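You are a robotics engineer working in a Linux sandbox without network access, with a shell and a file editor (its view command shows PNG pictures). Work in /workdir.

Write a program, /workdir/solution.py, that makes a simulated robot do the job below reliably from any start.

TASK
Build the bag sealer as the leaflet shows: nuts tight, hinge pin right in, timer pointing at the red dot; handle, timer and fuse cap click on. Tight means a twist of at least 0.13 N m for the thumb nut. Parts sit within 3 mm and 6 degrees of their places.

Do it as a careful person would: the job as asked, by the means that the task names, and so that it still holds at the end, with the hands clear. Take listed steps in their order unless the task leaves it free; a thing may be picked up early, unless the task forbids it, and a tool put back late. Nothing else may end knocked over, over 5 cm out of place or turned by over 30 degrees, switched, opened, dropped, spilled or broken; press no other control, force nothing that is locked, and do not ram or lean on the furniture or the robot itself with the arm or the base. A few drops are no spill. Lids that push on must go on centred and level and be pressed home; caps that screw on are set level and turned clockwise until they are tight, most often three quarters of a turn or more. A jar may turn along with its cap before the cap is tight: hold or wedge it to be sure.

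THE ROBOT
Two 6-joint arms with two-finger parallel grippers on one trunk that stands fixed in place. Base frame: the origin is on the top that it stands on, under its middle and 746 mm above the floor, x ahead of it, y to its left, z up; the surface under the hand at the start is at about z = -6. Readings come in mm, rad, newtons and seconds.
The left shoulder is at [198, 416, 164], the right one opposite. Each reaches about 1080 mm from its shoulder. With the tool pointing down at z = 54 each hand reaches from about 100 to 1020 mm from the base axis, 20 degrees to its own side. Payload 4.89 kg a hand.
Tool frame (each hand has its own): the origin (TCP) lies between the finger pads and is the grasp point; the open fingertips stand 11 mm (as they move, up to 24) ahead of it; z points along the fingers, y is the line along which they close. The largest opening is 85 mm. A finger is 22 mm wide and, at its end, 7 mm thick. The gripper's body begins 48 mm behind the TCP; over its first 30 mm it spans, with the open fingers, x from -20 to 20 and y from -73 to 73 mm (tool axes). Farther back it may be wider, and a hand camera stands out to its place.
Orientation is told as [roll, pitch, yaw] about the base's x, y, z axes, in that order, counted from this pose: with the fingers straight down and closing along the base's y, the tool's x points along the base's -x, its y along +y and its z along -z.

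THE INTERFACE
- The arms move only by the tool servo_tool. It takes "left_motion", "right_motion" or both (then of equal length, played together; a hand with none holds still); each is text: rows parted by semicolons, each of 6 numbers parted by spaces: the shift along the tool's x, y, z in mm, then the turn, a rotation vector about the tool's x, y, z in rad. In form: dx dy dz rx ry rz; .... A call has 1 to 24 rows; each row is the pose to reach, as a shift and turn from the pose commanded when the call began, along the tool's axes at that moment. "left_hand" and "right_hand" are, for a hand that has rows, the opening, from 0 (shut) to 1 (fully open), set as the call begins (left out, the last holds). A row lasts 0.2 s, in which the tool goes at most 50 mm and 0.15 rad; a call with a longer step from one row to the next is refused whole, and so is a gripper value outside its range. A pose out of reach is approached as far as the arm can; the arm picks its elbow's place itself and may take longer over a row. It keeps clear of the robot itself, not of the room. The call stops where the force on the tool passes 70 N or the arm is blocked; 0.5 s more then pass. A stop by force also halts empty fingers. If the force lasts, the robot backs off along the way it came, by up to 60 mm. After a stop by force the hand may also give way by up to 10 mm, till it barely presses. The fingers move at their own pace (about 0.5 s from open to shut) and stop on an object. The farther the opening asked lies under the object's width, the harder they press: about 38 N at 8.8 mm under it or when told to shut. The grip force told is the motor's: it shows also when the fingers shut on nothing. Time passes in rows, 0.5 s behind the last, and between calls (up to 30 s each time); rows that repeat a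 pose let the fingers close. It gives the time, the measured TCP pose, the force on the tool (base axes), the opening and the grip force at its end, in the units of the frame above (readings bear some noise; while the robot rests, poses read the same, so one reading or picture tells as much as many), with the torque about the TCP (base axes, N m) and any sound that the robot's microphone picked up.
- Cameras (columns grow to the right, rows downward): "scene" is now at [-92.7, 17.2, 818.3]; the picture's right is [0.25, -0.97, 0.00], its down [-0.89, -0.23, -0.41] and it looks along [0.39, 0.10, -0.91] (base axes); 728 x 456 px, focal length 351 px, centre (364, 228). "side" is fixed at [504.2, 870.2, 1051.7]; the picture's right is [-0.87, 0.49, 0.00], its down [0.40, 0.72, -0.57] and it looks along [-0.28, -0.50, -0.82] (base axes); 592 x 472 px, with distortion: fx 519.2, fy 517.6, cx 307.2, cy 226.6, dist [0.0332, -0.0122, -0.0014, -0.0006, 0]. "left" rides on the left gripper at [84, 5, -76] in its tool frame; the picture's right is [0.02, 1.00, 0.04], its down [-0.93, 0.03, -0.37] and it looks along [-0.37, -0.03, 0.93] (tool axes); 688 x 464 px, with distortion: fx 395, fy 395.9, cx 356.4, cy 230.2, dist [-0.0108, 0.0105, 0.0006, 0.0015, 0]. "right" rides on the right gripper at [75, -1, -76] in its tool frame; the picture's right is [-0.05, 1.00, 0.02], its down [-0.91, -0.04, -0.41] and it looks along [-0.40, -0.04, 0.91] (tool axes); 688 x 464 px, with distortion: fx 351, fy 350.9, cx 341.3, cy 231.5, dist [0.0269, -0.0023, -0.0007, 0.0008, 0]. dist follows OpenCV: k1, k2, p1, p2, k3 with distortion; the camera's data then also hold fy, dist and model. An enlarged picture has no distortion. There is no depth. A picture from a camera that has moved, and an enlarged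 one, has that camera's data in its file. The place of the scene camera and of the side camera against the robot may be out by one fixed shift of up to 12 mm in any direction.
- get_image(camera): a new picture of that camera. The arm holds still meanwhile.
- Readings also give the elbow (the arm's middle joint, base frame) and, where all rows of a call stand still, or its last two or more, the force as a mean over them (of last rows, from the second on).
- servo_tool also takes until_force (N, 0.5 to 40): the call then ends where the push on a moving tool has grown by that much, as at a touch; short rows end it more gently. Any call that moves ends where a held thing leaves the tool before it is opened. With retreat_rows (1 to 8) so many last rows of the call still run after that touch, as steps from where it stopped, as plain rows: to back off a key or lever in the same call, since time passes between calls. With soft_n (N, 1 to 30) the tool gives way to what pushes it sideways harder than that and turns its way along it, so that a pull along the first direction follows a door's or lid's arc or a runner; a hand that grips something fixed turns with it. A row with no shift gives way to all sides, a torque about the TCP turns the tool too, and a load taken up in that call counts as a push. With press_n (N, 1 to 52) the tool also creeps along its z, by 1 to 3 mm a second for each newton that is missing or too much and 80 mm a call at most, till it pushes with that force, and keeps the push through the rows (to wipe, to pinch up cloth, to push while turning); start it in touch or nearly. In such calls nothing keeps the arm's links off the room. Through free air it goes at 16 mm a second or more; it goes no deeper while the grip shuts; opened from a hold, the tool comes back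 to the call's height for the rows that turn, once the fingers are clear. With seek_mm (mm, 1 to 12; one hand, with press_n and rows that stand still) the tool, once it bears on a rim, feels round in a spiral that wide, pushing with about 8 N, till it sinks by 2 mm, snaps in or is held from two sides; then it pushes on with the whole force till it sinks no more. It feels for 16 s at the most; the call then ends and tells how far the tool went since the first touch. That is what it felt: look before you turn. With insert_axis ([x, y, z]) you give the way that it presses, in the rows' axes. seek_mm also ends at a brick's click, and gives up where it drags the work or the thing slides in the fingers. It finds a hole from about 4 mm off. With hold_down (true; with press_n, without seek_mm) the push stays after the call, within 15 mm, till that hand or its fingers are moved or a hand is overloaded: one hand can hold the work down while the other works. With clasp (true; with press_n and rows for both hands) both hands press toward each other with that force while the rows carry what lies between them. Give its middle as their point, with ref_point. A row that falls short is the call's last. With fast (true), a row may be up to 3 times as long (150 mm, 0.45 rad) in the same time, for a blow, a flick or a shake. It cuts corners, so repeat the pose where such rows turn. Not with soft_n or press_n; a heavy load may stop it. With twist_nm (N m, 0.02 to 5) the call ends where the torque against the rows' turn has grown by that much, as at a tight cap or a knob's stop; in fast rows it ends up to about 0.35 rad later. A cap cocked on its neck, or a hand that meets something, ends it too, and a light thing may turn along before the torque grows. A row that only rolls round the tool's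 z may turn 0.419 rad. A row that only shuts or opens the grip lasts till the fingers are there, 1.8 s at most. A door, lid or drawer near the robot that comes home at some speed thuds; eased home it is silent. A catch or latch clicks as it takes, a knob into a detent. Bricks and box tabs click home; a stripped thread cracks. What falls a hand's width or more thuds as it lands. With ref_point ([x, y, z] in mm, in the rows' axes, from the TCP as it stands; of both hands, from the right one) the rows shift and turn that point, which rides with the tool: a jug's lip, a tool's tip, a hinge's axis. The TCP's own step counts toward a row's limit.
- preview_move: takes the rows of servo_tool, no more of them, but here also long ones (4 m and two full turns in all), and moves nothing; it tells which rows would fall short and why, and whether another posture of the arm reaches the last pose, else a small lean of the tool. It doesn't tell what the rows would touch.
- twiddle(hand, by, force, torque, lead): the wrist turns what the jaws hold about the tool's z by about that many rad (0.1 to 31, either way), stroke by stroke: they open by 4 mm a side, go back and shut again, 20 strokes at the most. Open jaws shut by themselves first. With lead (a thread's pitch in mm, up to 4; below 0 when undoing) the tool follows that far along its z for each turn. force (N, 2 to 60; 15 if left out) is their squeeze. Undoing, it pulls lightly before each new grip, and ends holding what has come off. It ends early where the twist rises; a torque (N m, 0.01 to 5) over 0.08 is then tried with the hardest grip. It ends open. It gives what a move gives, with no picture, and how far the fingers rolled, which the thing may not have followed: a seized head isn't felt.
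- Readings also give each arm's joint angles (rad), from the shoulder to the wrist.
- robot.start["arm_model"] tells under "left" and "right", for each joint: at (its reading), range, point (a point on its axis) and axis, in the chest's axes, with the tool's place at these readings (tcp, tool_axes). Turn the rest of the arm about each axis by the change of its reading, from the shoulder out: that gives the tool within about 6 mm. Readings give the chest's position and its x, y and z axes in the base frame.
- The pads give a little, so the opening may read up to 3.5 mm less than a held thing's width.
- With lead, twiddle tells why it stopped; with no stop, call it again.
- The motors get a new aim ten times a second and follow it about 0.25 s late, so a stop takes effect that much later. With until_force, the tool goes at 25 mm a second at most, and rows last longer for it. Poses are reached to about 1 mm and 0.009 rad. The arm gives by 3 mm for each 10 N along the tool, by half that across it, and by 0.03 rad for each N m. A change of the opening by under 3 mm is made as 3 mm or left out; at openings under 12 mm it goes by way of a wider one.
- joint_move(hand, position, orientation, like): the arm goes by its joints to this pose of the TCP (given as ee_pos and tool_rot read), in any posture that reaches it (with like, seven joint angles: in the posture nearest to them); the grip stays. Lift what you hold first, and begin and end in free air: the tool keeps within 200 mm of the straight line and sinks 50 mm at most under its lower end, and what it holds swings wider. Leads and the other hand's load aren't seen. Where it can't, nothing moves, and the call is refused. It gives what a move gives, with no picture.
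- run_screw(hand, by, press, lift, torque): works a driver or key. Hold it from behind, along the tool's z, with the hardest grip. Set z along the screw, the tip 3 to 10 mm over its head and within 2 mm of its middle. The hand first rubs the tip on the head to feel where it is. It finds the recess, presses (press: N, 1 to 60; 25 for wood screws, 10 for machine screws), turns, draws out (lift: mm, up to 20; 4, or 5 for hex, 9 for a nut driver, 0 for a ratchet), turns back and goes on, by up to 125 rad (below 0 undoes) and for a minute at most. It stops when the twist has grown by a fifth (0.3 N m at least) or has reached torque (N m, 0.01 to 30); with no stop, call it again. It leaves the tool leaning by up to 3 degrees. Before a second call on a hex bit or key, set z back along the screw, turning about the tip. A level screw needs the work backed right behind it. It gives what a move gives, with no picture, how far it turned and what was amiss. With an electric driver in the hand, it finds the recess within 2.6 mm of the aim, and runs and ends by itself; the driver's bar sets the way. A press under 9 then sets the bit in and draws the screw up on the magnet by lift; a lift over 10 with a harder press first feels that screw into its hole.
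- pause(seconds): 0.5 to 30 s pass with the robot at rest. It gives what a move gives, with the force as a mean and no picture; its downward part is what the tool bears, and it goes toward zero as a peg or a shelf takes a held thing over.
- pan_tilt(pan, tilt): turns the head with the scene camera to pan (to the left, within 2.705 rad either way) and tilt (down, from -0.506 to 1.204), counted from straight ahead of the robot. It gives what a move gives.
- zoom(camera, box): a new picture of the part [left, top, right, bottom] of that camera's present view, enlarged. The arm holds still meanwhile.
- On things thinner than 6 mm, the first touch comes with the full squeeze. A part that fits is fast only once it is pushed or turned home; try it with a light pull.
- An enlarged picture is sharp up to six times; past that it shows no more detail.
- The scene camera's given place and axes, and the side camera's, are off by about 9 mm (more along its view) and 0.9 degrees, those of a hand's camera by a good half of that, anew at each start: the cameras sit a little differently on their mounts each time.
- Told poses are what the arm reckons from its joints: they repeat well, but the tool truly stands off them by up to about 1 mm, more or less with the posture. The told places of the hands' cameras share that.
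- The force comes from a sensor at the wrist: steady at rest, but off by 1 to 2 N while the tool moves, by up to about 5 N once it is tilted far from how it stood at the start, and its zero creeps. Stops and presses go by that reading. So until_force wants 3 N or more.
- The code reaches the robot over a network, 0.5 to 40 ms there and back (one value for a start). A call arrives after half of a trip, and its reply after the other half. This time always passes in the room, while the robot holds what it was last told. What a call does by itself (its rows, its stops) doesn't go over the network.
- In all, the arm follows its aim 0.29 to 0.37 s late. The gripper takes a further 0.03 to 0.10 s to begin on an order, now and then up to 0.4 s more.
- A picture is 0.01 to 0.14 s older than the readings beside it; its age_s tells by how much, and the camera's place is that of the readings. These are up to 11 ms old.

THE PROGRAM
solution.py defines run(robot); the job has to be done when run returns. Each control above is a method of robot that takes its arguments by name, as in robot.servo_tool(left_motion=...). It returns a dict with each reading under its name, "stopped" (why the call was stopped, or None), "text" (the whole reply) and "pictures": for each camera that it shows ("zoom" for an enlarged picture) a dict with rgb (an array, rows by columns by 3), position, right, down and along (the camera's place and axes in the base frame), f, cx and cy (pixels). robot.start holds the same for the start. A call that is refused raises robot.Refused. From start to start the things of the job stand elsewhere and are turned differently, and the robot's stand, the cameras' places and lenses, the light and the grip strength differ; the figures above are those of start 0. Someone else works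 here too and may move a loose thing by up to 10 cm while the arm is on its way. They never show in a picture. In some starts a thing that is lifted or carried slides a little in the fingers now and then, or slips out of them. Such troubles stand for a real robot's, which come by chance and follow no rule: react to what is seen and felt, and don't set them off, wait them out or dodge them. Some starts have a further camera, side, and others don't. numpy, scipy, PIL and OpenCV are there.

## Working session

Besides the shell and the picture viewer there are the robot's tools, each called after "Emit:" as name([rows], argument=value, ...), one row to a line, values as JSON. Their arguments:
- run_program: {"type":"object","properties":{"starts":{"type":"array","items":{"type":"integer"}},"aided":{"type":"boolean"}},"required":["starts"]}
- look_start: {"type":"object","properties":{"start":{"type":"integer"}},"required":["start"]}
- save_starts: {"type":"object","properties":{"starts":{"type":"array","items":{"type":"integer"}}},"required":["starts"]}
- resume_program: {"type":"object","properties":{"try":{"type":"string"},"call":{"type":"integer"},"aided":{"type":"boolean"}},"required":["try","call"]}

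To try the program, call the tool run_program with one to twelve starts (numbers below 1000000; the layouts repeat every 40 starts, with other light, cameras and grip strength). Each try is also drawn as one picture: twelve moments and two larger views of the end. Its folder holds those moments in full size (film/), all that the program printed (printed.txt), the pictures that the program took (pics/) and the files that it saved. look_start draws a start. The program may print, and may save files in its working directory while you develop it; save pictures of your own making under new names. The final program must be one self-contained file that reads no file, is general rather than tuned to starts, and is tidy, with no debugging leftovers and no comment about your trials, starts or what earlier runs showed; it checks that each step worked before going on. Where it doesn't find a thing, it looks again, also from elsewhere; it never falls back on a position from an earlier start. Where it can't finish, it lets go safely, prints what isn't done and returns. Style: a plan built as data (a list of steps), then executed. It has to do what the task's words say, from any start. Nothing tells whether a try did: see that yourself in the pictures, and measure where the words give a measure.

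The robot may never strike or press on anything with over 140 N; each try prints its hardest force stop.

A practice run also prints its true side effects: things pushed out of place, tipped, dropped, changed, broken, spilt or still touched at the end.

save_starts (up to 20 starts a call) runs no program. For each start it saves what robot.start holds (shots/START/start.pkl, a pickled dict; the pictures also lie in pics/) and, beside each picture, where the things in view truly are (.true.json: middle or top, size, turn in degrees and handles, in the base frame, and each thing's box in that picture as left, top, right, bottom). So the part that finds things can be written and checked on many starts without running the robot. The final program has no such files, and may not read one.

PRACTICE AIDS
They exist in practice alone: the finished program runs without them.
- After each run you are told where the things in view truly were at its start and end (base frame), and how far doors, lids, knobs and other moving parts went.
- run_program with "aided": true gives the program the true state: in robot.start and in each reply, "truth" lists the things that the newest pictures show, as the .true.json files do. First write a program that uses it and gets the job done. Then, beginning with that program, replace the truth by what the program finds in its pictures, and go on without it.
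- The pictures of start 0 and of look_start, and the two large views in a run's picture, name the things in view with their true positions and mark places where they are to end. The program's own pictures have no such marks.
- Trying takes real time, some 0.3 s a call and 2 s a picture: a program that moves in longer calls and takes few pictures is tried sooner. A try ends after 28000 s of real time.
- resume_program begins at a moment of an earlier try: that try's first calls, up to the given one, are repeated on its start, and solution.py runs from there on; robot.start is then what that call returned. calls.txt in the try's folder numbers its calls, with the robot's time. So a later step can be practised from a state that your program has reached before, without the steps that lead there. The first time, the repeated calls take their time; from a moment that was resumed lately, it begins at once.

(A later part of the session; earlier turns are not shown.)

Emit:
run_program(starts=[3,7,11,5,28,6,17,14], aided=true)

```text
start 3: the program ran to its end; ended at 114 s after 86 calls; force stops 0; side effects: seal bed is still touched; picture: runs/011_start3/film.png
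truly, at the start (base frame, mm): sealer body middle [371.0, 7.0, 46.0], turned 127.0 degrees; insulating bar middle [318.0, -198.0, 19.0], turned 173.0 degrees; heating strip middle [400.0, 218.0, 16.0], turned 163.0 degrees; non-stick cover middle [309.0, -287.0, 16.0], turned -17.0 degrees; clamp strip middle [425.0, 297.0, 16.0], turned -16.0 degrees; clamp strip middle [414.0, 258.0, 16.0], turned 163.0 degrees; ceramic fuse middle [435.0, 327.0, 21.0], turned -20.0 degrees; pressure arm middle [356.0, -414.0, 27.0], turned -41.0 degrees; hinge pin middle [557.0, 294.0, 12.0], turned -107.0 degrees; thumb nut middle [246.0, 330.0, 3.0], turned 107.0 degrees; thumb nut middle [276.0, 448.0, 3.0], turned 6.0 degrees; thumb nut middle [379.0, 351.0, 12.0], turned 176.0 degrees; thumb nut middle [381.0, 417.0, 12.0], turned 155.0 degrees; fuse cap middle [566.0, 416.0, 9.0], turned 48.0 degrees; timer knob middle [543.0, 349.0, 14.0], turned 126.0 degrees; arm handle middle [555.0, 198.0, 21.0], turned 114.0 degrees
truly, at the end (base frame, mm): sealer body middle [371.0, 7.0, 46.0], turned 127.0 degrees; insulating bar middle [318.0, -198.0, 55.0], turned 173.0 degrees; heating strip middle [400.0, 218.0, 16.0], turned 163.0 degrees; non-stick cover middle [309.0, -287.0, 16.0], turned -17.0 degrees; clamp strip middle [425.0, 297.0, 16.0], turned -16.0 degrees; clamp strip middle [414.0, 258.0, 16.0], turned 163.0 degrees; ceramic fuse middle [435.0, 327.0, 21.0], turned -20.0 degrees; pressure arm middle [356.0, -414.0, 27.0], turned -41.0 degrees; hinge pin middle [557.0, 294.0, 12.0], turned -107.0 degrees; thumb nut middle [246.0, 330.0, 3.0], turned 107.0 degrees; thumb nut middle [276.0, 448.0, 3.0], turned 6.0 degrees; thumb nut middle [379.0, 351.0,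 12.0], turned 176.0 degrees; thumb nut middle [381.0, 417.0, 12.0], turned 155.0 degrees; fuse cap middle [566.0, 416.0, 9.0], turned 48.0 degrees; timer knob middle [543.0, 349.0, 14.0], turned 126.0 degrees; arm handle middle [555.0, 198.0, 21.0], turned 114.0 degrees
survey the right arm fell short of its way
insulating bar the insulating bar cannot be brought to its seat in this grip

start 7: the program ran to its end; ended at 123 s after 93 calls; force stops 0; side effects: seal bed is still touched; picture: runs/011_start7/film.png
truly, at the start (base frame, mm): sealer body middle [228.0, -40.0, 48.0], turned -66.0 degrees; insulating bar middle [360.0, -282.0, 21.0], turned 6.0 degrees; heating strip middle [275.0, 159.0, 18.0], turned -161.0 degrees; non-stick cover middle [343.0, -351.0, 18.0], turned -4.0 degrees; clamp strip middle [260.0, 244.0, 19.0], turned 21.0 degrees; clamp strip middle [264.0, 202.0, 19.0], turned 11.0 degrees; ceramic fuse middle [253.0, 301.0, 23.0], turned -126.0 degrees; pressure arm middle [333.0, -436.0, 33.0], turned -4.0 degrees; hinge pin middle [380.0, 295.0, 15.0], turned -80.0 degrees; thumb nut middle [116.0, 181.0, 5.0], turned 91.0 degrees; thumb nut middle [127.0, 303.0, 14.0], turned -31.0 degrees; thumb nut middle [175.0, 279.0, 14.0], turned -56.0 degrees; thumb nut middle [195.0, 314.0, 14.0], turned -69.0 degrees; fuse cap middle [163.0, 323.0, 20.0], turned 57.0 degrees; timer knob middle [349.0, 327.0, 17.0], turned -69.0 degrees; arm handle middle [392.0, 384.0, 23.0], turned 41.0 degrees
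truly, at the end (base frame, mm): sealer body middle [228.0, -40.0, 48.0], turned -66.0 degrees; insulating bar middle [360.0, -282.0, 58.0], turned 6.0 degrees; heating strip middle [275.0, 159.0, 18.0], turned -161.0 degrees; non-stick cover middle [343.0, -351.0, 18.0], turned -4.0 degrees; clamp strip middle [260.0, 244.0, 19.0], turned 21.0 degrees; clamp strip middle [264.0, 202.0, 19.0], turned 11.0 degrees; ceramic fuse middle [253.0, 301.0, 23.0], turned -126.0 degrees; pressure arm middle [333.0, -436.0, 33.0], turned -4.0 degrees; hinge pin middle [380.0, 295.0, 15.0], turned -80.0 degrees; thumb nut middle [116.0, 181.0, 5.0], turned 91.0 degrees; thumb nut middle [127.0, 303.0, 14.0], turned -31.0 degrees; thumb nut middle [175.0, 279.0, 14.0], turned -56.0 degrees; thumb nut middle [195.0, 314.0, 14.0], turned -69.0 degrees; fuse cap middle [163.0, 323.0, 20.0], turned 57.0 degrees; timer knob middle [349.0, 327.0, 17.0], turned -69.0 degrees; arm handle middle [392.0, 384.0, 23.0], turned 41.0 degrees
insulating bar the insulating bar cannot be brought to its seat in this grip

start 11: the program ran to its end; ended at 461 s after 384 calls; force stops 1, the hardest at 70 N; side effects: none; picture: runs/011_start11/film.png
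truly, at the start (base frame, mm): sealer body middle [442.0, 88.0, 46.0], turned 101.0 degrees; insulating bar middle [319.0, -150.0, 18.0], turned 172.0 degrees; heating strip middle [371.0, 295.0, 17.0], turned -12.0 degrees; non-stick cover middle [301.0, -232.0, 17.0], turned 7.0 degrees; clamp strip middle [384.0, 379.0, 17.0], turned 4.0 degrees; clamp strip middle [381.0, 336.0, 17.0], turned 173.0 degrees; ceramic fuse middle [375.0, 407.0, 22.0], turned -60.0 degrees; pressure arm middle [383.0, -385.0, 13.0], turned -28.0 degrees; hinge pin middle [511.0, 398.0, 13.0], turned -96.0 degrees; thumb nut middle [276.0, 422.0, 12.0], turned -142.0 degrees; thumb nut middle [293.0, 508.0, 12.0], turned 78.0 degrees; thumb nut middle [336.0, 435.0, 12.0], turned -68.0 degrees; thumb nut middle [379.0, 478.0, 12.0], turned 148.0 degrees; fuse cap middle [428.0, 421.0, 18.0], turned 152.0 degrees; timer knob middle [514.0, 359.0, 15.0], turned -155.0 degrees; arm handle middle [530.0, 285.0, 22.0], turned -108.0 degrees
truly, at the end (base frame, mm): sealer body middle [438.0, 89.0, 46.0], turned 103.0 degrees; insulating bar middle [425.0, 62.0, 52.0], turned 103.0 degrees; heating strip middle [371.0, 295.0, 17.0], turned -12.0 degrees; non-stick cover middle [424.0, 63.0, 57.0], turned 103.0 degrees; clamp strip middle [384.0, 379.0, 17.0], turned 4.0 degrees; clamp strip middle [381.0, 336.0, 17.0], turned 173.0 degrees; ceramic fuse middle [505.0, -18.0, 69.0], turned -77.0 degrees; pressure arm middle [383.0, -385.0, 13.0], turned -28.0 degrees; hinge pin middle [399.0, 198.0, 79.0], turned 104.0 degrees; thumb nut middle [276.0, 422.0, 12.0], turned -142.0 degrees; thumb nut middle [293.0, 508.0, 12.0], turned 78.0 degrees; thumb nut middle [336.0, 435.0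, 12.0], turned -68.0 degrees; thumb nut middle [379.0, 478.0, 12.0], turned 148.0 degrees; fuse cap middle [504.0, -19.0, 76.0], turned 163.0 degrees; timer knob middle [479.0, 74.0, 61.0], turned 95.0 degrees; arm handle middle [443.0, -21.0, 74.0], turned 147.0 degrees
ceramic fuse the left arm fell short of its way
timer knob the left arm fell short of its way
fuse cap the left arm fell short of its way
arm handle the left arm fell short of its way

start 5: the program ran to its end; ended at 268 s after 246 calls; force stops 0; side effects: none; picture: runs/011_start5/film.png
truly, at the start (base frame, mm): sealer body middle [288.0, 37.0, 49.0], turned 171.0 degrees; insulating bar middle [229.0, -117.0, 22.0], turned 13.0 degrees; heating strip middle [376.0, 281.0, 18.0], turned -178.0 degrees; non-stick cover middle [246.0, -192.0, 18.0], turned 13.0 degrees; clamp strip middle [372.0, 370.0, 19.0], turned 11.0 degrees; clamp strip middle [369.0, 325.0, 19.0], turned -175.0 degrees; ceramic fuse middle [386.0, 417.0, 24.0], turned -71.0 degrees; pressure arm middle [261.0, -277.0, 33.0], turned 13.0 degrees; hinge pin middle [496.0, 409.0, 15.0], turned -88.0 degrees; thumb nut middle [256.0, 331.0, 14.0], turned 179.0 degrees; thumb nut middle [211.0, 467.0, 9.0], turned -122.0 degrees; thumb nut middle [339.0, 399.0, 14.0], turned 76.0 degrees; thumb nut middle [385.0, 449.0, 14.0], turned -44.0 degrees; fuse cap middle [422.0, 422.0, 20.0], turned 150.0 degrees; timer knob middle [206.0, 418.0, 8.0], turned -33.0 degrees; arm handle middle [493.0, 484.0, 24.0], turned -165.0 degrees
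truly, at the end (base frame, mm): sealer body middle [288.0, 37.0, 49.0], turned 171.0 degrees; insulating bar middle [309.0, 14.0, 54.0], turned -9.0 degrees; heating strip middle [376.0, 281.0, 18.0], turned -178.0 degrees; non-stick cover middle [308.0, 14.0, 69.0], turned -9.0 degrees; clamp strip middle [372.0, 370.0, 19.0], turned 11.0 degrees; clamp strip middle [369.0, 325.0, 19.0], turned -175.0 degrees; ceramic fuse middle [418.0, 58.0, 78.0], turned -99.0 degrees; pressure arm middle [261.0, -277.0, 33.0], turned 13.0 degrees; hinge pin middle [496.0, 409.0, 15.0], turned -88.0 degrees; thumb nut middle [256.0, 331.0, 14.0], turned 179.0 degrees; thumb nut middle [211.0, 467.0, 9.0], turned -122.0 degrees; thumb nut middle [339.0, 399.0, 14.0], turned 76.0 degrees; thumb nut middle [385.0, 449.0, 14.0], turned -44.0 degrees; fuse cap middle [422.0, 422.0, 20.0], turned 150.0 degrees; timer knob middle [206.0, 418.0, 8.0], turned -33.0 degrees; arm handle middle [493.0, 484.0, 24.0], turned -165.0 degrees
ceramic fuse the left arm fell short of its way

start 28: the program ran to its end; ended at 113 s after 85 calls; force stops 0; side effects: seal bed is still touched; picture: runs/011_start28/film.png
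truly, at the start (base frame, mm): sealer body middle [286.0, 105.0, 40.0], turned 66.0 degrees; insulating bar middle [231.0, -94.0, 13.0], turned 162.0 degrees; heating strip middle [378.0, 330.0, 10.0], turned 167.0 degrees; non-stick cover middle [215.0, -159.0, 10.0], turned -14.0 degrees; clamp strip middle [399.0, 407.0, 11.0], turned 166.0 degrees; clamp strip middle [390.0, 367.0, 11.0], turned 169.0 degrees; ceramic fuse middle [390.0, 444.0, 15.0], turned 5.0 degrees; pressure arm middle [191.0, -239.0, 25.0], turned -14.0 degrees; hinge pin middle [527.0, 412.0, 7.0], turned -103.0 degrees; thumb nut middle [312.0, 490.0, 6.0], turned 44.0 degrees; thumb nut middle [261.0, 512.0, -3.0], turned 55.0 degrees; thumb nut middle [341.0, 477.0, 6.0], turned 122.0 degrees; thumb nut middle [357.0, 537.0, 6.0], turned -170.0 degrees; fuse cap middle [221.0, 394.0, 1.0], turned -107.0 degrees; timer knob middle [310.0, 308.0, 0.0], turned 82.0 degrees; arm handle middle [511.0, 323.0, 15.0], turned 106.0 degrees
truly, at the end (base frame, mm): sealer body middle [286.0, 105.0, 40.0], turned 66.0 degrees; insulating bar middle [231.0, -93.0, 50.0], turned 162.0 degrees; heating strip middle [378.0, 330.0, 10.0], turned 167.0 degrees; non-stick cover middle [215.0, -159.0, 10.0], turned -14.0 degrees; clamp strip middle [399.0, 407.0, 11.0], turned 166.0 degrees; clamp strip middle [390.0, 367.0, 11.0], turned 169.0 degrees; ceramic fuse middle [390.0, 444.0, 15.0], turned 5.0 degrees; pressure arm middle [191.0, -239.0, 25.0], turned -14.0 degrees; hinge pin middle [527.0, 412.0, 7.0], turned -103.0 degrees; thumb nut middle [312.0, 490.0, 6.0], turned 44.0 degrees; thumb nut middle [261.0, 512.0, -3.0], turned 55.0 degrees; thumb nut middle [341.0, 477.0, 6.0],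 turned 122.0 degrees; thumb nut middle [357.0, 537.0, 6.0], turned -170.0 degrees; fuse cap middle [221.0, 394.0, 1.0], turned -107.0 degrees; timer knob middle [310.0, 308.0, 0.0], turned 82.0 degrees; arm handle middle [511.0, 323.0, 15.0], turned 106.0 degrees
survey the arms are in each other's way
insulating bar the insulating bar cannot be brought to its seat in this grip

start 6: the program ran to its end; ended at 403 s after 327 calls; force stops 0; side effects: none; picture: runs/011_start6/film.png
truly, at the start (base frame, mm): sealer body middle [343.0, -105.0, 42.0], turned -146.0 degrees; insulating bar middle [388.0, -361.0, 13.0], turned -174.0 degrees; heating strip middle [332.0, 121.0, 10.0], turned 32.0 degrees; non-stick cover middle [386.0, -437.0, 10.0], turned 6.0 degrees; clamp strip middle [314.0, 203.0, 10.0], turned 19.0 degrees; clamp strip middle [325.0, 170.0, 10.0], turned -160.0 degrees; ceramic fuse middle [296.0, 230.0, 15.0], turned -60.0 degrees; pressure arm middle [391.0, -525.0, 25.0], turned 6.0 degrees; hinge pin middle [430.0, 277.0, 7.0], turned -75.0 degrees; thumb nut middle [196.0, 224.0, 6.0], turned 97.0 degrees; thumb nut middle [243.0, 340.0, -1.0], turned 12.0 degrees; thumb nut middle [340.0, 268.0, 6.0], turned 120.0 degrees; thumb nut middle [252.0, 294.0, 6.0], turned 169.0 degrees; fuse cap middle [144.0, 187.0, 3.0], turned -62.0 degrees; timer knob middle [136.0, 304.0, 4.0], turned 115.0 degrees; arm handle middle [514.0, 369.0, 7.0], turned 16.0 degrees
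truly, at the end (base frame, mm): sealer body middle [344.0, -107.0, 42.0], turned -145.0 degrees; insulating bar middle [376.0, -110.0, 47.0], turned -145.0 degrees; heating strip middle [332.0, 121.0, 10.0], turned 32.0 degrees; non-stick cover middle [374.0, -110.0, 62.0], turned 35.0 degrees; clamp strip middle [314.0, 203.0, 10.0], turned 19.0 degrees; clamp strip middle [325.0, 170.0, 10.0], turned -160.0 degrees; ceramic fuse middle [423.0, 1.0, 64.0], turned -70.0 degrees; pressure arm middle [391.0, -525.0, 25.0], turned 6.0 degrees; hinge pin middle [252.0, -189.0, 76.0], turned -146.0 degrees; thumb nut middle [196.0, 224.0, 6.0], turned 97.0 degrees; thumb nut middle [243.0, 340.0, -1.0], turned 12.0 degrees; thumb nut middle [340.0, 268.0, 6.0], turned 120.0 degrees; thumb nut middle [252.0, 294.0, 6.0], turned 169.0 degrees; fuse cap middle [423.0, 0.0, 72.0], turned -34.0 degrees; timer knob middle [136.0, 304.0, 4.0], turned 116.0 degrees; arm handle middle [514.0, 369.0, 7.0], turned 16.0 degrees
ceramic fuse the right arm fell short of its way
fuse cap the right arm fell short of its way

start 17: the program ran to its end; ended at 511 s after 432 calls; force stops 1, the hardest at 70 N; side effects: none; picture: runs/011_start17/film.png
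truly, at the start (base frame, mm): sealer body middle [289.0, -4.0, 48.0], turned -47.0 degrees; insulating bar middle [340.0, -216.0, 21.0], turned -163.0 degrees; heating strip middle [307.0, 206.0, 18.0], turned 7.0 degrees; non-stick cover middle [356.0, -289.0, 18.0], turned 22.0 degrees; clamp strip middle [296.0, 293.0, 18.0], turned 172.0 degrees; clamp strip middle [303.0, 248.0, 18.0], turned -175.0 degrees; ceramic fuse middle [293.0, 324.0, 23.0], turned 68.0 degrees; pressure arm middle [408.0, -415.0, 20.0], turned 29.0 degrees; hinge pin middle [420.0, 329.0, 15.0], turned -86.0 degrees; thumb nut middle [190.0, 347.0, 14.0], turned 35.0 degrees; thumb nut middle [156.0, 375.0, 14.0], turned 145.0 degrees; thumb nut middle [223.0, 344.0, 14.0], turned 137.0 degrees; thumb nut middle [295.0, 405.0, 14.0], turned -96.0 degrees; fuse cap middle [168.0, 297.0, 19.0], turned 57.0 degrees; timer knob middle [434.0, 284.0, 17.0], turned 99.0 degrees; arm handle middle [256.0, 372.0, 23.0], turned -78.0 degrees
truly, at the end (base frame, mm): sealer body middle [294.0, 0.0, 48.0], turned -44.0 degrees; insulating bar middle [290.0, 29.0, 53.0], turned 136.0 degrees; heating strip middle [308.0, 207.0, 18.0], turned 7.0 degrees; non-stick cover middle [289.0, 30.0, 58.0], turned 136.0 degrees; clamp strip middle [296.0, 294.0, 18.0], turned 172.0 degrees; clamp strip middle [303.0, 248.0, 18.0], turned -175.0 degrees; ceramic fuse middle [179.0, 54.0, 69.0], turned 105.0 degrees; pressure arm middle [304.0, 17.0, 82.0], turned -44.0 degrees; hinge pin middle [381.0, -76.0, 80.0], turned -45.0 degrees; thumb nut middle [190.0, 348.0, 14.0], turned 35.0 degrees; thumb nut middle [156.0, 376.0, 14.0], turned 145.0 degrees; thumb nut middle [223.0, 344.0, 14.0],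 turned 137.0 degrees; thumb nut middle [295.0, 406.0, 14.0], turned -96.0 degrees; fuse cap middle [179.0, 53.0, 76.0], turned 16.0 degrees; timer knob middle [252.0, -10.0, 62.0], turned -42.0 degrees; arm handle middle [229.0, 88.0, 106.0], turned -121.0 degrees
ceramic fuse the right arm fell short of its way
timer knob the left arm fell short of its way
fuse cap the right arm fell short of its way
arm handle the right arm fell short of its way

start 14: the program ran to its end; ended at 501 s after 388 calls; force stops 0; side effects: none; picture: runs/011_start14/film.png
truly, at the start (base frame, mm): sealer body middle [331.0, -158.0, 47.0], turned 110.0 degrees; insulating bar middle [340.0, -383.0, 19.0], turned -174.0 degrees; heating strip middle [353.0, 74.0, 16.0], turned 21.0 degrees; non-stick cover middle [317.0, -473.0, 16.0], turned -3.0 degrees; clamp strip middle [339.0, 168.0, 16.0], turned 24.0 degrees; clamp strip middle [347.0, 127.0, 16.0], turned 32.0 degrees; ceramic fuse middle [310.0, 213.0, 21.0], turned -47.0 degrees; pressure arm middle [227.0, -592.0, 27.0], turned -163.0 degrees; hinge pin middle [466.0, 216.0, 13.0], turned -82.0 degrees; thumb nut middle [223.0, 107.0, 12.0], turned 174.0 degrees; thumb nut middle [184.0, 295.0, 3.0], turned -169.0 degrees; thumb nut middle [229.0, 227.0, 12.0], turned 173.0 degrees; thumb nut middle [263.0, 250.0, 12.0], turned 157.0 degrees; fuse cap middle [328.0, 249.0, 17.0], turned 107.0 degrees; timer knob middle [368.0, 245.0, 14.0], turned -36.0 degrees; arm handle middle [489.0, 153.0, 21.0], turned -13.0 degrees
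truly, at the end (base frame, mm): sealer body middle [327.0, -158.0, 47.0], turned 112.0 degrees; insulating bar middle [318.0, -188.0, 53.0], turned 112.0 degrees; heating strip middle [353.0, 74.0, 16.0], turned 21.0 degrees; non-stick cover middle [318.0, -188.0, 57.0], turned -68.0 degrees; clamp strip middle [339.0, 168.0, 16.0], turned 24.0 degrees; clamp strip middle [347.0, 127.0, 16.0], turned 32.0 degrees; ceramic fuse middle [415.0, -258.0, 77.0], turned -99.0 degrees; pressure arm middle [311.0, -170.0, 83.0], turned 112.0 degrees; hinge pin middle [270.0, -51.0, 82.0], turned 113.0 degrees; thumb nut middle [223.0, 107.0, 12.0], turned 174.0 degrees; thumb nut middle [184.0, 295.0, 3.0], turned -169.0 degrees; thumb nut middle [229.0, 227.0, 12.0], turned 173.0 degrees; thumb nut middle [263.0, 250.0, 12.0], turned 157.0 degrees; fuse cap middle [250.0, 188.0, 17.0], turned 114.0 degrees; timer knob middle [372.0, -167.0, 64.0], turned 110.0 degrees; arm handle middle [351.0, -270.0, 108.0], turned 70.0 degrees
ceramic fuse the right arm fell short of its way
timer knob the right arm fell short of its way
arm handle the left arm fell short of its way
```

```bash
cd /workdir; ls; ls src dev runs; wc -l src/*
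```

```text
__pycache__
dev
old
pics
runs
shots
solution.py
src
start0
dev:
cal1.pkl
cal18.pkl
cal6.pkl
cal9.pkl
dbg.py
env.py
fake.py
lib0.py
meas.py
mk.sh
mont.py
t10.py
t11.py
t12.py
t13.py
t14.py
t15.py
t16.py
t2.py
t20.py
t21.py
t3.py
t4.py
t5.py
t6.py
t7.py
t8.py
t9.py
truth.py
x_fine.py
x_gather.py
x_phys.py
x_phys2.py

runs:
003_start0
004_start8
006_start1
006_start18
006_start6
006_start9
007_start20
007_start24
008_start20
009_start20
009_start24
010_start24
010_start3
010_start7
011_start11
011_start14
011_start17
011_start28
011_start3
011_start5
011_start6
011_start7

src:
a_geometry.py
b_shapes.py
c_views.py
d_parts.py
e_arms.py
f_rig.py
g_bench.py
h_calibrate.py
i_search.py
j_grasp.py
k_fit.py
  128 src/a_geometry.py
  131 src/b_shapes.py
  200 src/c_views.py
   70 src/d_parts.py
  132 src/e_arms.py
  264 src/f_rig.py
  172 src/g_bench.py
  134 src/h_calibrate.py
   83 src/i_search.py
  152 src/j_grasp.py
  124 src/k_fit.py
 1590 total
```

```bash
cd /workdir; cat src/a_geometry.py src/b_shapes.py src/c_views.py src/d_parts.py
```

```text
"""Builds the bag sealer of the leaflet with two arms and their hand cameras.

Parts are found by colour, then placed exactly by fitting edge models to the pictures.
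Lengths are in mm, angles in rad; a pose is a 4 x 4 matrix in the base frame.
"""
import itertools
from dataclasses import dataclass, field
from functools import cached_property, lru_cache

import cv2
import numpy as np
from scipy import ndimage
from scipy.optimize import least_squares
from scipy.spatial import ConvexHull
from scipy.spatial.transform import Rotation

PI = np.pi
EX, EY, EZ = np.eye(3)
HANDS = ("left", "right")
OTHER = {"left": "right", "right": "left"}


class Trouble(Exception):
    """A step has not worked; the message tells what was seen or felt."""


# ---------------------------------------------------------------- geometry

def unit(v):
    v = np.asarray(v, float)
    return v / np.maximum(np.linalg.norm(v, axis=-1, keepdims=True), 1e-9)


def norm(v):
    return np.linalg.norm(v, axis=-1)


def wrap(angle, period=2 * PI):
    return (angle + period / 2) % period - period / 2


def shift(x=0.0, y=0.0, z=0.0):
    pose = np.eye(4)
    pose[:3, 3] = x, y, z
    return pose


def turn(vector):
    pose = np.eye(4)
    pose[:3, :3] = cv2.Rodrigues(np.asarray(vector, float))[0]
    return pose


def level(place, yaw=0.0):
    return shift(*place) @ turn(yaw * EZ)


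def frame(place, x_axis, z_axis):
    """The pose with this z axis whose x axis is as near to x_axis as can be."""
    z = unit(z_axis)
    y = unit(np.cross(z, x_axis))
    pose = shift(*place)
    pose[:3, :3] = np.c_[np.cross(y, z), y, z]
    return pose


def inverse(pose):
    back = np.eye(4)
    back[:3, :3] = pose[:3, :3].T
    back[:3, 3] = -pose[:3, :3].T @ pose[:3, 3]
    return back


def apply(pose, points):
    return np.asarray(points, float) @ pose[:3, :3].T + pose[:3, 3]


def place_of(pose):
    return pose[:3, 3].copy()


def yaw_of(pose):
    return float(np.arctan2(pose[1, 0], pose[0, 0]))


def turn_of(pose):
    return Rotation.from_matrix(pose[:3, :3]).as_rotvec()


def heading(yaw):
    return np.array([np.cos(yaw), np.sin(yaw), 0.0])


def turned_about(pose, point, vector):
    return shift(*point) @ turn(vector) @ shift(*-np.asarray(point)) @ pose


def offset(pose, goal):
    """The shift and the turn, in base axes, that lead from the pose to the goal."""
    return np.r_[place_of(goal) - place_of(pose), turn_of(goal @ inverse(pose))]


def nudged(pose, step):
    return shift(*step[:3]) @ turned_about(pose, place_of(pose), step[3:])


def raised(pose, height):
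    return shift(z=height) @ pose


def resized(pose, scale):
    return shift(*(scale - 1) * place_of(pose)) @ pose


def angle_between(a, b):
    return float(np.arccos(np.clip(unit(a) @ unit(b), -1, 1)))


def swung(pose, point, way, new_way):
    """The pose turned about the point by the least that makes the one direction the other."""
    return turned_about(pose, point, unit(np.cross(way, new_way)) * angle_between(way, new_way))


DOWN = np.diag([-1.0, 1.0, -1.0, 1.0])


def tool_pose(place, yaw=0.0, pitch=0.0, roll=0.0):
    return level(place, yaw) @ turn(pitch * EY) @ turn(roll * EX) @ DOWN
# ---------------------------------------------------------------- shapes

def circle(centre, axis, radius, count):
    """Points on a circle, and the directions from its centre to them."""
    u = unit(np.cross(axis, EX if abs(axis[0]) < 0.9 else EY))
    angle = (np.arange(count) + 0.5) * 2 * PI / count
    out = np.outer(np.cos(angle), u) + np.outer(np.sin(angle), np.cross(axis, u))
    return centre + radius * out, out


def hidden(solids, eye, points, slack=0.25):
    """Which points lie behind one of the convex solids, seen from the eye."""
    gone = np.zeros(len(points), bool)
    rays = points - eye
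    for planes in solids:
        start = planes[:, :3] @ eye + planes[:, 3] + slack
        rate = rays @ planes[:, :3].T
        rate[np.abs(rate) < 1e-9] = 1e-9
        cross = -start / rate
        enter = np.where(rate < 0, cross, 0.0).max(1)
        leave = np.where(rate > 0, cross, 1.0).min(1)
        gone |= enter < leave
    return gone


class Shape:
    """Edges, convex solids and coloured spots of a thing, in its own frame."""

    def __init__(self):
        self.lines, self.rings, self.cones = [], [], []
        self.solids, self.corners, self.spots = [], [], []
        self.window = (-np.inf, np.inf)

    def solid(self, points):
        self.corners += list(points)
        self.solids.append(np.unique(np.round(ConvexHull(points).equations, 5), axis=0))
        return self

    def outline(self, points, closed=True):
        points = np.array(points, float)
        pairs = list(zip(points, np.roll(points, -1, 0)))
        self.lines += pairs if closed else pairs[:-1]
        return self

    def rectangle(self, xs, ys, z):
        return self.outline([(xs[i], ys[j], z) for i, j in ((0, 0), (1, 0), (1, 1), (0, 1))])

    def prism(self, xs, section):
        """A convex section (y, z) drawn out along x."""
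        ends = [np.array([(x, y, z) for y, z in section], float) for x in xs]
        self.outline(ends[0]).outline(ends[1])
        self.lines += list(zip(*ends))
        return self.solid(np.vstack(ends))

    def box(self, xs, ys, zs):
        return self.prism(xs, [(ys[i], zs[j]) for i, j in ((0, 0), (1, 0), (1, 1), (0, 1))])

    def ring(self, centre, radius, axis=EZ):
        self.rings.append((np.array(centre, float), axis, radius))
        return self

    def lathe(self, x, y, profile):
        """A convex profile (radius, z) turned about an upright axis."""
        rims = [(np.array([x, y, z], float), radius) for radius, z in profile]
        for centre, radius in rims:
            self.ring(centre, radius)
        self.cones += [low + high for low, high in zip(rims, rims[1:])]
        return self.solid(np.vstack([circle(c, EZ, r, 16)[0] for c, r in rims]))

    def paint(self, colour, points):
        self.spots += [(colour, np.array(p, float)) for p in points]
        return self

    def scaled(self, k):
        shape = Shape()
        shape.lines = [(k * a, k * b) for a, b in self.lines]
        shape.rings = [(k * centre, axis, k * radius) for centre, axis, radius in self.rings]
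        shape.cones = [tuple(k * value for value in cone) for cone in self.cones]
        shape.solids = [planes * (1, 1, 1, k) for planes in self.solids]
        shape.corners = k * np.array(self.corners)
        shape.spots = [(colour, k * point) for colour, point in self.spots]
        return shape

    def piece(self, low, high):
        """The same shape, of whose edges only those between these x count."""
        shape = self.scaled(1.0)
        shape.window = low, high
        shape.corners[:, 0] = np.clip(shape.corners[:, 0], low, high)
        return shape

    @cached_property
    def middle(self):
        return (np.min(self.corners, 0) + np.max(self.corners, 0)) / 2

    @cached_property
    def radius(self):
        return norm(self.corners - self.middle).max()

    def distance(self, points):
        """About how far the points, given in the shape's frame, are outside its solids."""
        return np.min([(points @ planes[:, :3].T + planes[:, 3]).max(-1) for planes in self.solids], 0)

    def balls(self):
        """A row of balls (x, y, z, radius) that covers the shape."""
        size = np.ptp(self.corners, axis=0)
        way = np.eye(3)[size.argmax()] * max(size.max() - np.median(size), 0) / 2
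        radius = max(norm(np.sort(size)[:2]) / 2, 8) + 2
        return np.linspace([*self.middle - way, radius], [*self.middle + way, radius], int(size.max() / radius) + 1)

    def edges(self, eye, spacing):
        """Points on all edges and outlines as seen from the eye, and their directions."""
        lines = list(self.lines)
        for low, r0, high, r1 in self.cones:
            away = (eye - low)[:2]
            lean = (r0 + (r1 - r0) * (eye[2] - low[2]) / (high[2] - low[2])) / max(norm(away), 1e-6)
            if abs(lean) < 1:
                for side in (-1, 1):
                    out = heading(np.arctan2(away[1], away[0]) + side * np.arccos(lean))
                    lines.append((low + r0 * out, high + r1 * out))
        points, ways = [], []
        for a, b in lines:
            count = int(round(norm(b - a) / spacing))
            points.append(a + np.outer((np.arange(count) + 0.5) / max(count, 1), b - a))
            ways.append(np.tile(unit(b - a), (count, 1)))
        for centre, axis, radius in self.rings:
            rim, out = circle(centre, axis, radius, max(10, int(2 * PI * radius / spacing)))
            points.append(rim)
            ways.append(np.cross(axis, out))
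        points, ways = np.vstack(points), np.vstack(ways)
        kept = (points[:, 0] >= self.window[0]) & (points[:, 0] <= self.window[1])
        return points[kept], ways[kept]
# ---------------------------------------------------------------- pictures

def tip_depth(gap):
    """How far the fingertips stand ahead of the TCP at this opening."""
    return 24.3 - 57.0 * (1 - np.sqrt(1 - ((gap / 2 - 5.6) / 57.0) ** 2))


def finger_boxes(gap):
    """The ranges in the tool's x, y and z that the fingers fill at this opening."""
    tip = tip_depth(gap)
    return [np.array([(-half, half), sorted((side * (gap / 2 + inner), side * (gap / 2 + outer))), (tip - top, tip - low)])
            for side in (-1, 1)
            for half, inner, outer, top, low in ((11, 0, 7.2, 38, 0), (8, 6, 14, 38, 9), (20, 1, 32, 75, 38))]


def finger_shape(gap, margin):
    shape = Shape()
    for box in finger_boxes(gap):
        shape.solid(list(itertools.product(*box + (-margin, margin))))
    return shape


def behind_ball(rays, lengths, centre, radius):
    along = rays @ centre
    return (along > -radius) & (along < lengths + radius) & (centre @ centre - along ** 2 < radius ** 2)


def in_sight(eye, points, blinds, balls=()):
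    """Which points are hidden from the eye neither by a blind (shape, pose) nor by a ball."""
    rays, lengths = unit(points - eye), norm(points - eye)
    seen = np.ones(len(points), bool)
    for ball in balls:
        seen &= ~behind_ball(rays, lengths, ball[:3] - eye, ball[3])
    for shape, pose in blinds:
        near = seen & behind_ball(rays, lengths, apply(pose, shape.middle) - eye, shape.radius)
        if near.any():
            back = inverse(pose)
            seen[near] = ~hidden(shape.solids, apply(back, eye), apply(back, points[near]))
    return seen


def sample(image, pixels):
    """The image's colours at these (column, row) places, in an array of the same layout."""
    flat = pixels.reshape(-1, 2).astype(np.float32)
    count = len(flat)
    grid = np.resize(flat, (count // 512 + 1, 512, 2))
    seen = cv2.remap(image, grid, None, cv2.INTER_LINEAR, borderMode=cv2.BORDER_REPLICATE)
    return seen.reshape(-1, *image.shape[2:])[:count].reshape(*pixels.shape[:-1], *image.shape[2:])


class Lens:
    """A camera's pinhole data, and the corrections of its told place: at its arm's base and at its own seat."""

    def __init__(self, picture):
        self.focal = np.array([picture["f"], picture.get("fy", picture["f"])], float)
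        self.centre = np.array([picture["cx"], picture["cy"]], float)
        self.size = np.array(picture["rgb"].shape[1::-1])
        self.base, self.error = np.eye(4), np.eye(4)


def told_pose(picture):
    pose = shift(*picture["position"])
    left, _, right = np.linalg.svd(np.c_[picture["right"], picture["down"], picture["along"]])
    pose[:3, :3] = left @ right
    return pose


class View:
    """One picture, free of distortion, with its camera and the things that block its sight."""

    def __init__(self, picture, lens, blinds=(), balls=()):
        own = Lens(picture)
        self.focal, self.centre, self.size = own.focal, own.centre - 0.5, own.size
        self.told, self.blinds = told_pose(picture), list(blinds)
        self.pose = lens.base @ self.told @ lens.error
        self.balls = balls
        self.rgb = np.ascontiguousarray(picture["rgb"])
        if "dist" in picture:
            matrix = np.diag([*self.focal, 1.0])
            matrix[:2, 2] = self.centre
            maps = cv2.initUndistortRectifyMap(matrix, np.array(picture["dist"], float), None, matrix,
                                               tuple(self.size), cv2.CV_32FC1)
            self.rgb = cv2.remap(self.rgb, *maps, cv2.INTER_CUBIC, borderMode=cv2.BORDER_REPLICATE)
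        self.blurred = {}

    @property
    def eye(self):
        return place_of(self.pose)

    def tones(self, blur):
        """The colours, smoothed over about so many pixels."""
        blur = 0.7 * 2 ** max(0, round(float(np.log2(blur / 0.7))))
        if blur not in self.blurred:
            self.blurred[blur] = cv2.GaussianBlur(self.rgb.astype(np.float32), (0, 0), blur)
        return self.blurred[blur]

    def project(self, points):
        local = apply(inverse(self.pose), points)
        return self.centre + self.focal * local[..., :2] / np.maximum(local[..., 2:], 1.0)

    def inside(self, points, margin=3):
        pixels = self.project(points)
        return ((pixels >= margin) & (pixels <= self.size - 1 - margin)).all(-1)

    def sees(self, points, blinds=()):
        seen = self.inside(points)
        seen[seen] = in_sight(self.eye, points[seen], self.blinds + list(blinds), self.balls)
        return seen

    def on_level(self, pixels, z):
        """Where the rays through these pixels meet the height z."""
        flat = (np.asarray(pixels, float) - self.centre) / self.focal
        rays = np.concatenate([flat, np.ones_like(flat[..., :1])], -1) @ self.pose[:3, :3].T
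        return self.eye + rays * (z - self.eye[2]) / rays[..., 2:]

    def grain(self, point):
        """The size of a pixel at this point."""
        return norm(point - self.eye) / self.focal[0]


# ---------------------------------------------------------------- edge fitting

def find_marks(view, shape, pose, reach, spacing, blinds=()):
    """Points on the model's edges that are in sight, each with the three strongest picture edges near it.

    An edge is told by the normal of the plane through it and the eye, and by its strength from 0 to 1.
    """
    eye = view.eye
    local, ways = shape.edges(apply(inverse(pose), eye), spacing)
    points = apply(pose, local)
    seen = view.sees(points, [(shape, pose), *blinds])
    if seen.sum() < 4:
        return None
    local, points, ways = local[seen], points[seen], ways[seen] @ pose[:3, :3].T
    grain = view.grain(points.mean(0))
    step = max(0.7 * grain, reach / 12)
    offsets = np.arange(-np.ceil(reach / step) - 2, np.ceil(reach / step) + 3) * step
    across = unit(np.cross(points - eye, ways))
    along = np.array([-1, 0, 1])[:, None, None, None] * min(1.5 * step, 0.6) * ways[:, None]
    lines = points[:, None] + offsets[:, None] * across[:, None]
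    colours = sample(view.tones(0.8 * step / grain), view.project(lines + along)).mean(0)
    slope = norm(colours[:, 2:] - colours[:, :-2])
    before, here, after = slope[:, :-2], slope[:, 1:-1], slope[:, 2:]
    contrast = here / (np.sqrt(norm(colours[:, 2:-2]) + 30))
    peaks = np.where((here > before) & (here >= after), contrast, 0.0)
    best = np.argsort(-peaks, 1)[:, :3]
    fine = 0.5 * (before - after) / np.minimum(before - 2 * here + after, -1e-6)
    where = np.take_along_axis(offsets[2:-2] + np.clip(fine, -0.5, 0.5) * step, best, 1)
    peaks = np.take_along_axis(peaks, best, 1)
    strength = peaks ** 3 / (peaks ** 3 + 0.6 ** 3) * np.sqrt(peaks / np.maximum(peaks[:, :1], 1e-6))
    hits = points[:, None] + where[..., None] * across[:, None]
    normals = unit(np.cross(hits - eye, ways[:, None]))
    return local, normals, strength, np.tile(eye, (len(local), 1)), np.full((len(local), 1), grain)


FREE_MARKS = 60      # marks on one edge err alike, so all together count as about so many at most


@dataclass
class Fit:
    pose: np.ndarray
    score: float = 0.0      # the share of the model's edges that the pictures show
    count: int = 0          # the edge points in sight
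    sag: float = 0.0        # by how much the ends of a limp part hang lower than its middle


def fit_edges(shape, pose, views, slack, reaches=(4, 2, 1, 0.5), spacing=1.5, blinds=(), axes=np.eye(3)):
    """Move the model till its edges lie on those of the pictures.

    slack is how far it may be expected to shift along and to turn about the given axes (0: not at all).
    """
    slack = np.array(slack, float)
    free, moved, fit = slack > 0, np.zeros(6), Fit(pose)
    for reach in reaches:
        found = [find_marks(view, shape, fit.pose, max(reach, 1.5 * view.grain(place_of(pose))), spacing, blinds)
                 for view in views]
        found = [marks for marks in found if marks]
        if not found:
            return Fit(pose)
        local, normals, strength, eyes, grain = (np.concatenate(column) for column in zip(*found))
        for width in (0.7, 0.5, 0.35, 0.25, 0.25):
            points, pivot = apply(fit.pose, local), apply(fit.pose, shape.middle)
            miss = np.einsum("nkj,nj->nk", normals, points - eyes)
            sigma = np.maximum(width * reach, 0.6 * grain)
            belief = strength * np.exp(-0.5 * (miss / sigma) ** 2)
            belief /= belief.sum(1, keepdims=True) + 0.15
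            weights = (belief / (1 + belief.sum() / FREE_MARKS) / (2 * sigma) ** 2).ravel()
            rows = np.c_[normals @ axes, np.cross((points - pivot)[:, None], normals) @ axes].reshape(-1, 6)[:, free]
            step = np.zeros(6)
            step[free] = -np.linalg.solve((rows.T * weights) @ rows + np.diag(slack[free] ** -2),
                                          (rows.T * weights) @ miss.ravel() + moved[free] / slack[free] ** 2)
            moved += step
            fit.pose = shift(*axes @ step[:3]) @ turned_about(fit.pose, pivot, axes @ step[3:])
        support = (strength * np.exp(-0.5 * (miss / np.maximum(sigma, 0.3)) ** 2)).max(1)
        fit.score, fit.count = float(support.mean()), len(support)
    return fit


def best_fit(fits):
    return max(fits, key=lambda fit: fit.score * fit.count / (fit.count + 8))
# ---------------------------------------------------------------- the sealer and its parts
# All sizes are those of a 300 mm body; the pictures tell by how much the real set is smaller or larger.

DECK = 58.0
STUDS = [(-24 + x, 20 + y) for x, y in ((-70, -25), (70, 25), (70, -25), (-70, 25))]


def body_shape(rough):
    """The body; its rounded outer edges serve only for a rough fit."""
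    shape = Shape().solid([(i * x, j * y, z) for x, y, z in ((150, 62, 0), (150, 62, 55.5), (147.5, 59.5, DECK))
                           for i in (-1, 1) for j in (-1, 1)])
    if rough:
        shape.rectangle((-149, 149), (-61.2, 61.2), 57).rectangle((-149.7, 149.7), (-61.8, 61.8), 1)
    shape.rectangle((-125.65, 77.65), (11.33, 28.67), DECK)
    for x, y in STUDS:
        shape.lathe(x, y, [(2.5, DECK), (2.5, 73.2), (1.5, 75)])
    for side in (-1, 1):
        shape.lathe(side * 110 - 24, 20, [(6, DECK), (6, 63)]).lathe(side * 110 - 24, 20, [(2, 63), (2, 68), (1.2, 70)])
        cheek = ((10.5, DECK), (16.5, DECK), (16.5, 103), (13.5, 103), (10.5, 97.7))
        shape.prism((105, 144), [(20 + side * y, z) for y, z in cheek]).ring((125, 20 + side * 16.5, 87), 3.7, EY)
    shape.box((105, 119), (9.5, 30.5), (DECK, 75.8)).box((136.3, 140.3), (9.5, 30.5), (DECK, 90.7))
    shape.lathe(-24, -39, [(3, DECK), (3, 68.2), (2.2, 70.2)]).ring((-44, -39, 58.6), 3.5)
    shape.lathe(31, -44, [(5, DECK), (5, 61.2), (3, 63.3)])
    return shape.lathe(-127, -44, [(6.9, DECK), (6.9, 75)]).ring((-127, -44, 75), 3.6)


BODY, ROUGH_BODY = body_shape(False), body_shape(True)


def strip_shape():
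    shape = Shape().box((-103.5, 103.5), (-2.8, 2.8), (0.3, 0.9))
    for x in (-110, 110):
        shape.lathe(x, 0, [(6.85, 0.3), (6.8, 4.7)]).ring((x, 0, 4.9), 2.55)
    return shape


def cover_shape():
    shape = Shape().box((-98, 98), (-33, 33), (0, 0.6)).box((-98, 98), (-10.5, 10.5), (0.6, 7))
    for x, y in itertools.product((-70, 70), (-25, 25)):
        shape.ring((x, y, 0.6), 2.95)
    return shape


def clamp_shape():
    shape = Shape().box((-94.9, 94.9), (-6.9, 6.9), (0, 6))
    for x, z in itertools.product((-70, 70), (0, 6)):
        shape.ring((x, 0, z), 3.1)
    return shape


def arm_shape():
    shape = Shape().box((-140.5, 140.5), (-9.9, 9.9), (10.1, 31.8)).box((-110, 69), (-4.6, 4.6), (0.2, 10.1))
    shape.lathe(-111.5, 0, [(3.4, 31.8), (3.4, 41.8), (2.2, 44)])
    return shape.ring((128.5, -9.9, 21), 3.5, EY).ring((128.5, 9.9, 21), 3.5, EY)


SHAPES = {
    "insulating bar": Shape().box((-100, 100), (-6.8, 6.8), (0.3, 11.7)),
    "heating strip": strip_shape(),
    "non-stick cover": cover_shape(),
    "clamp strip": clamp_shape(),
    "pressure arm": arm_shape(),
    "thumb nut": Shape().lathe(0, 0, [(8.75, 0.1), (8.75, 11.9)]).ring((0, 0, 11.9), 2.9).ring((0, 0, 0.1), 2.9),
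    "ceramic fuse": Shape().lathe(0, 0, [(3.05, 0.2), (3.05, 6.4), (3.05, 25.6), (3.05, 31.8)]),
    "timer knob": Shape().lathe(0, 0, [(12.9, 0.2), (12.85, 16.4)]),
    "fuse cap": Shape().lathe(0, 0, [(10.35, 0.2), (10.35, 22.5)]).ring((0, 0, 0.2), 7.6),
    "hinge pin": Shape().lathe(0, 0, [(1.65, 0), (3, 3.1), (3, 38)]).lathe(0, 0, [(7, 38), (7, 51.6)]),
    "arm handle": Shape().lathe(0, 0, [(10.95, 0.2), (10.95, 12.3)]).ring((0, 0, 0.2), 4.3)
                         .lathe(0, 0, [(10.95, 12.3), (17.95, 16.8), (17.95, 26.8), (13, 31.9)]),
}
```

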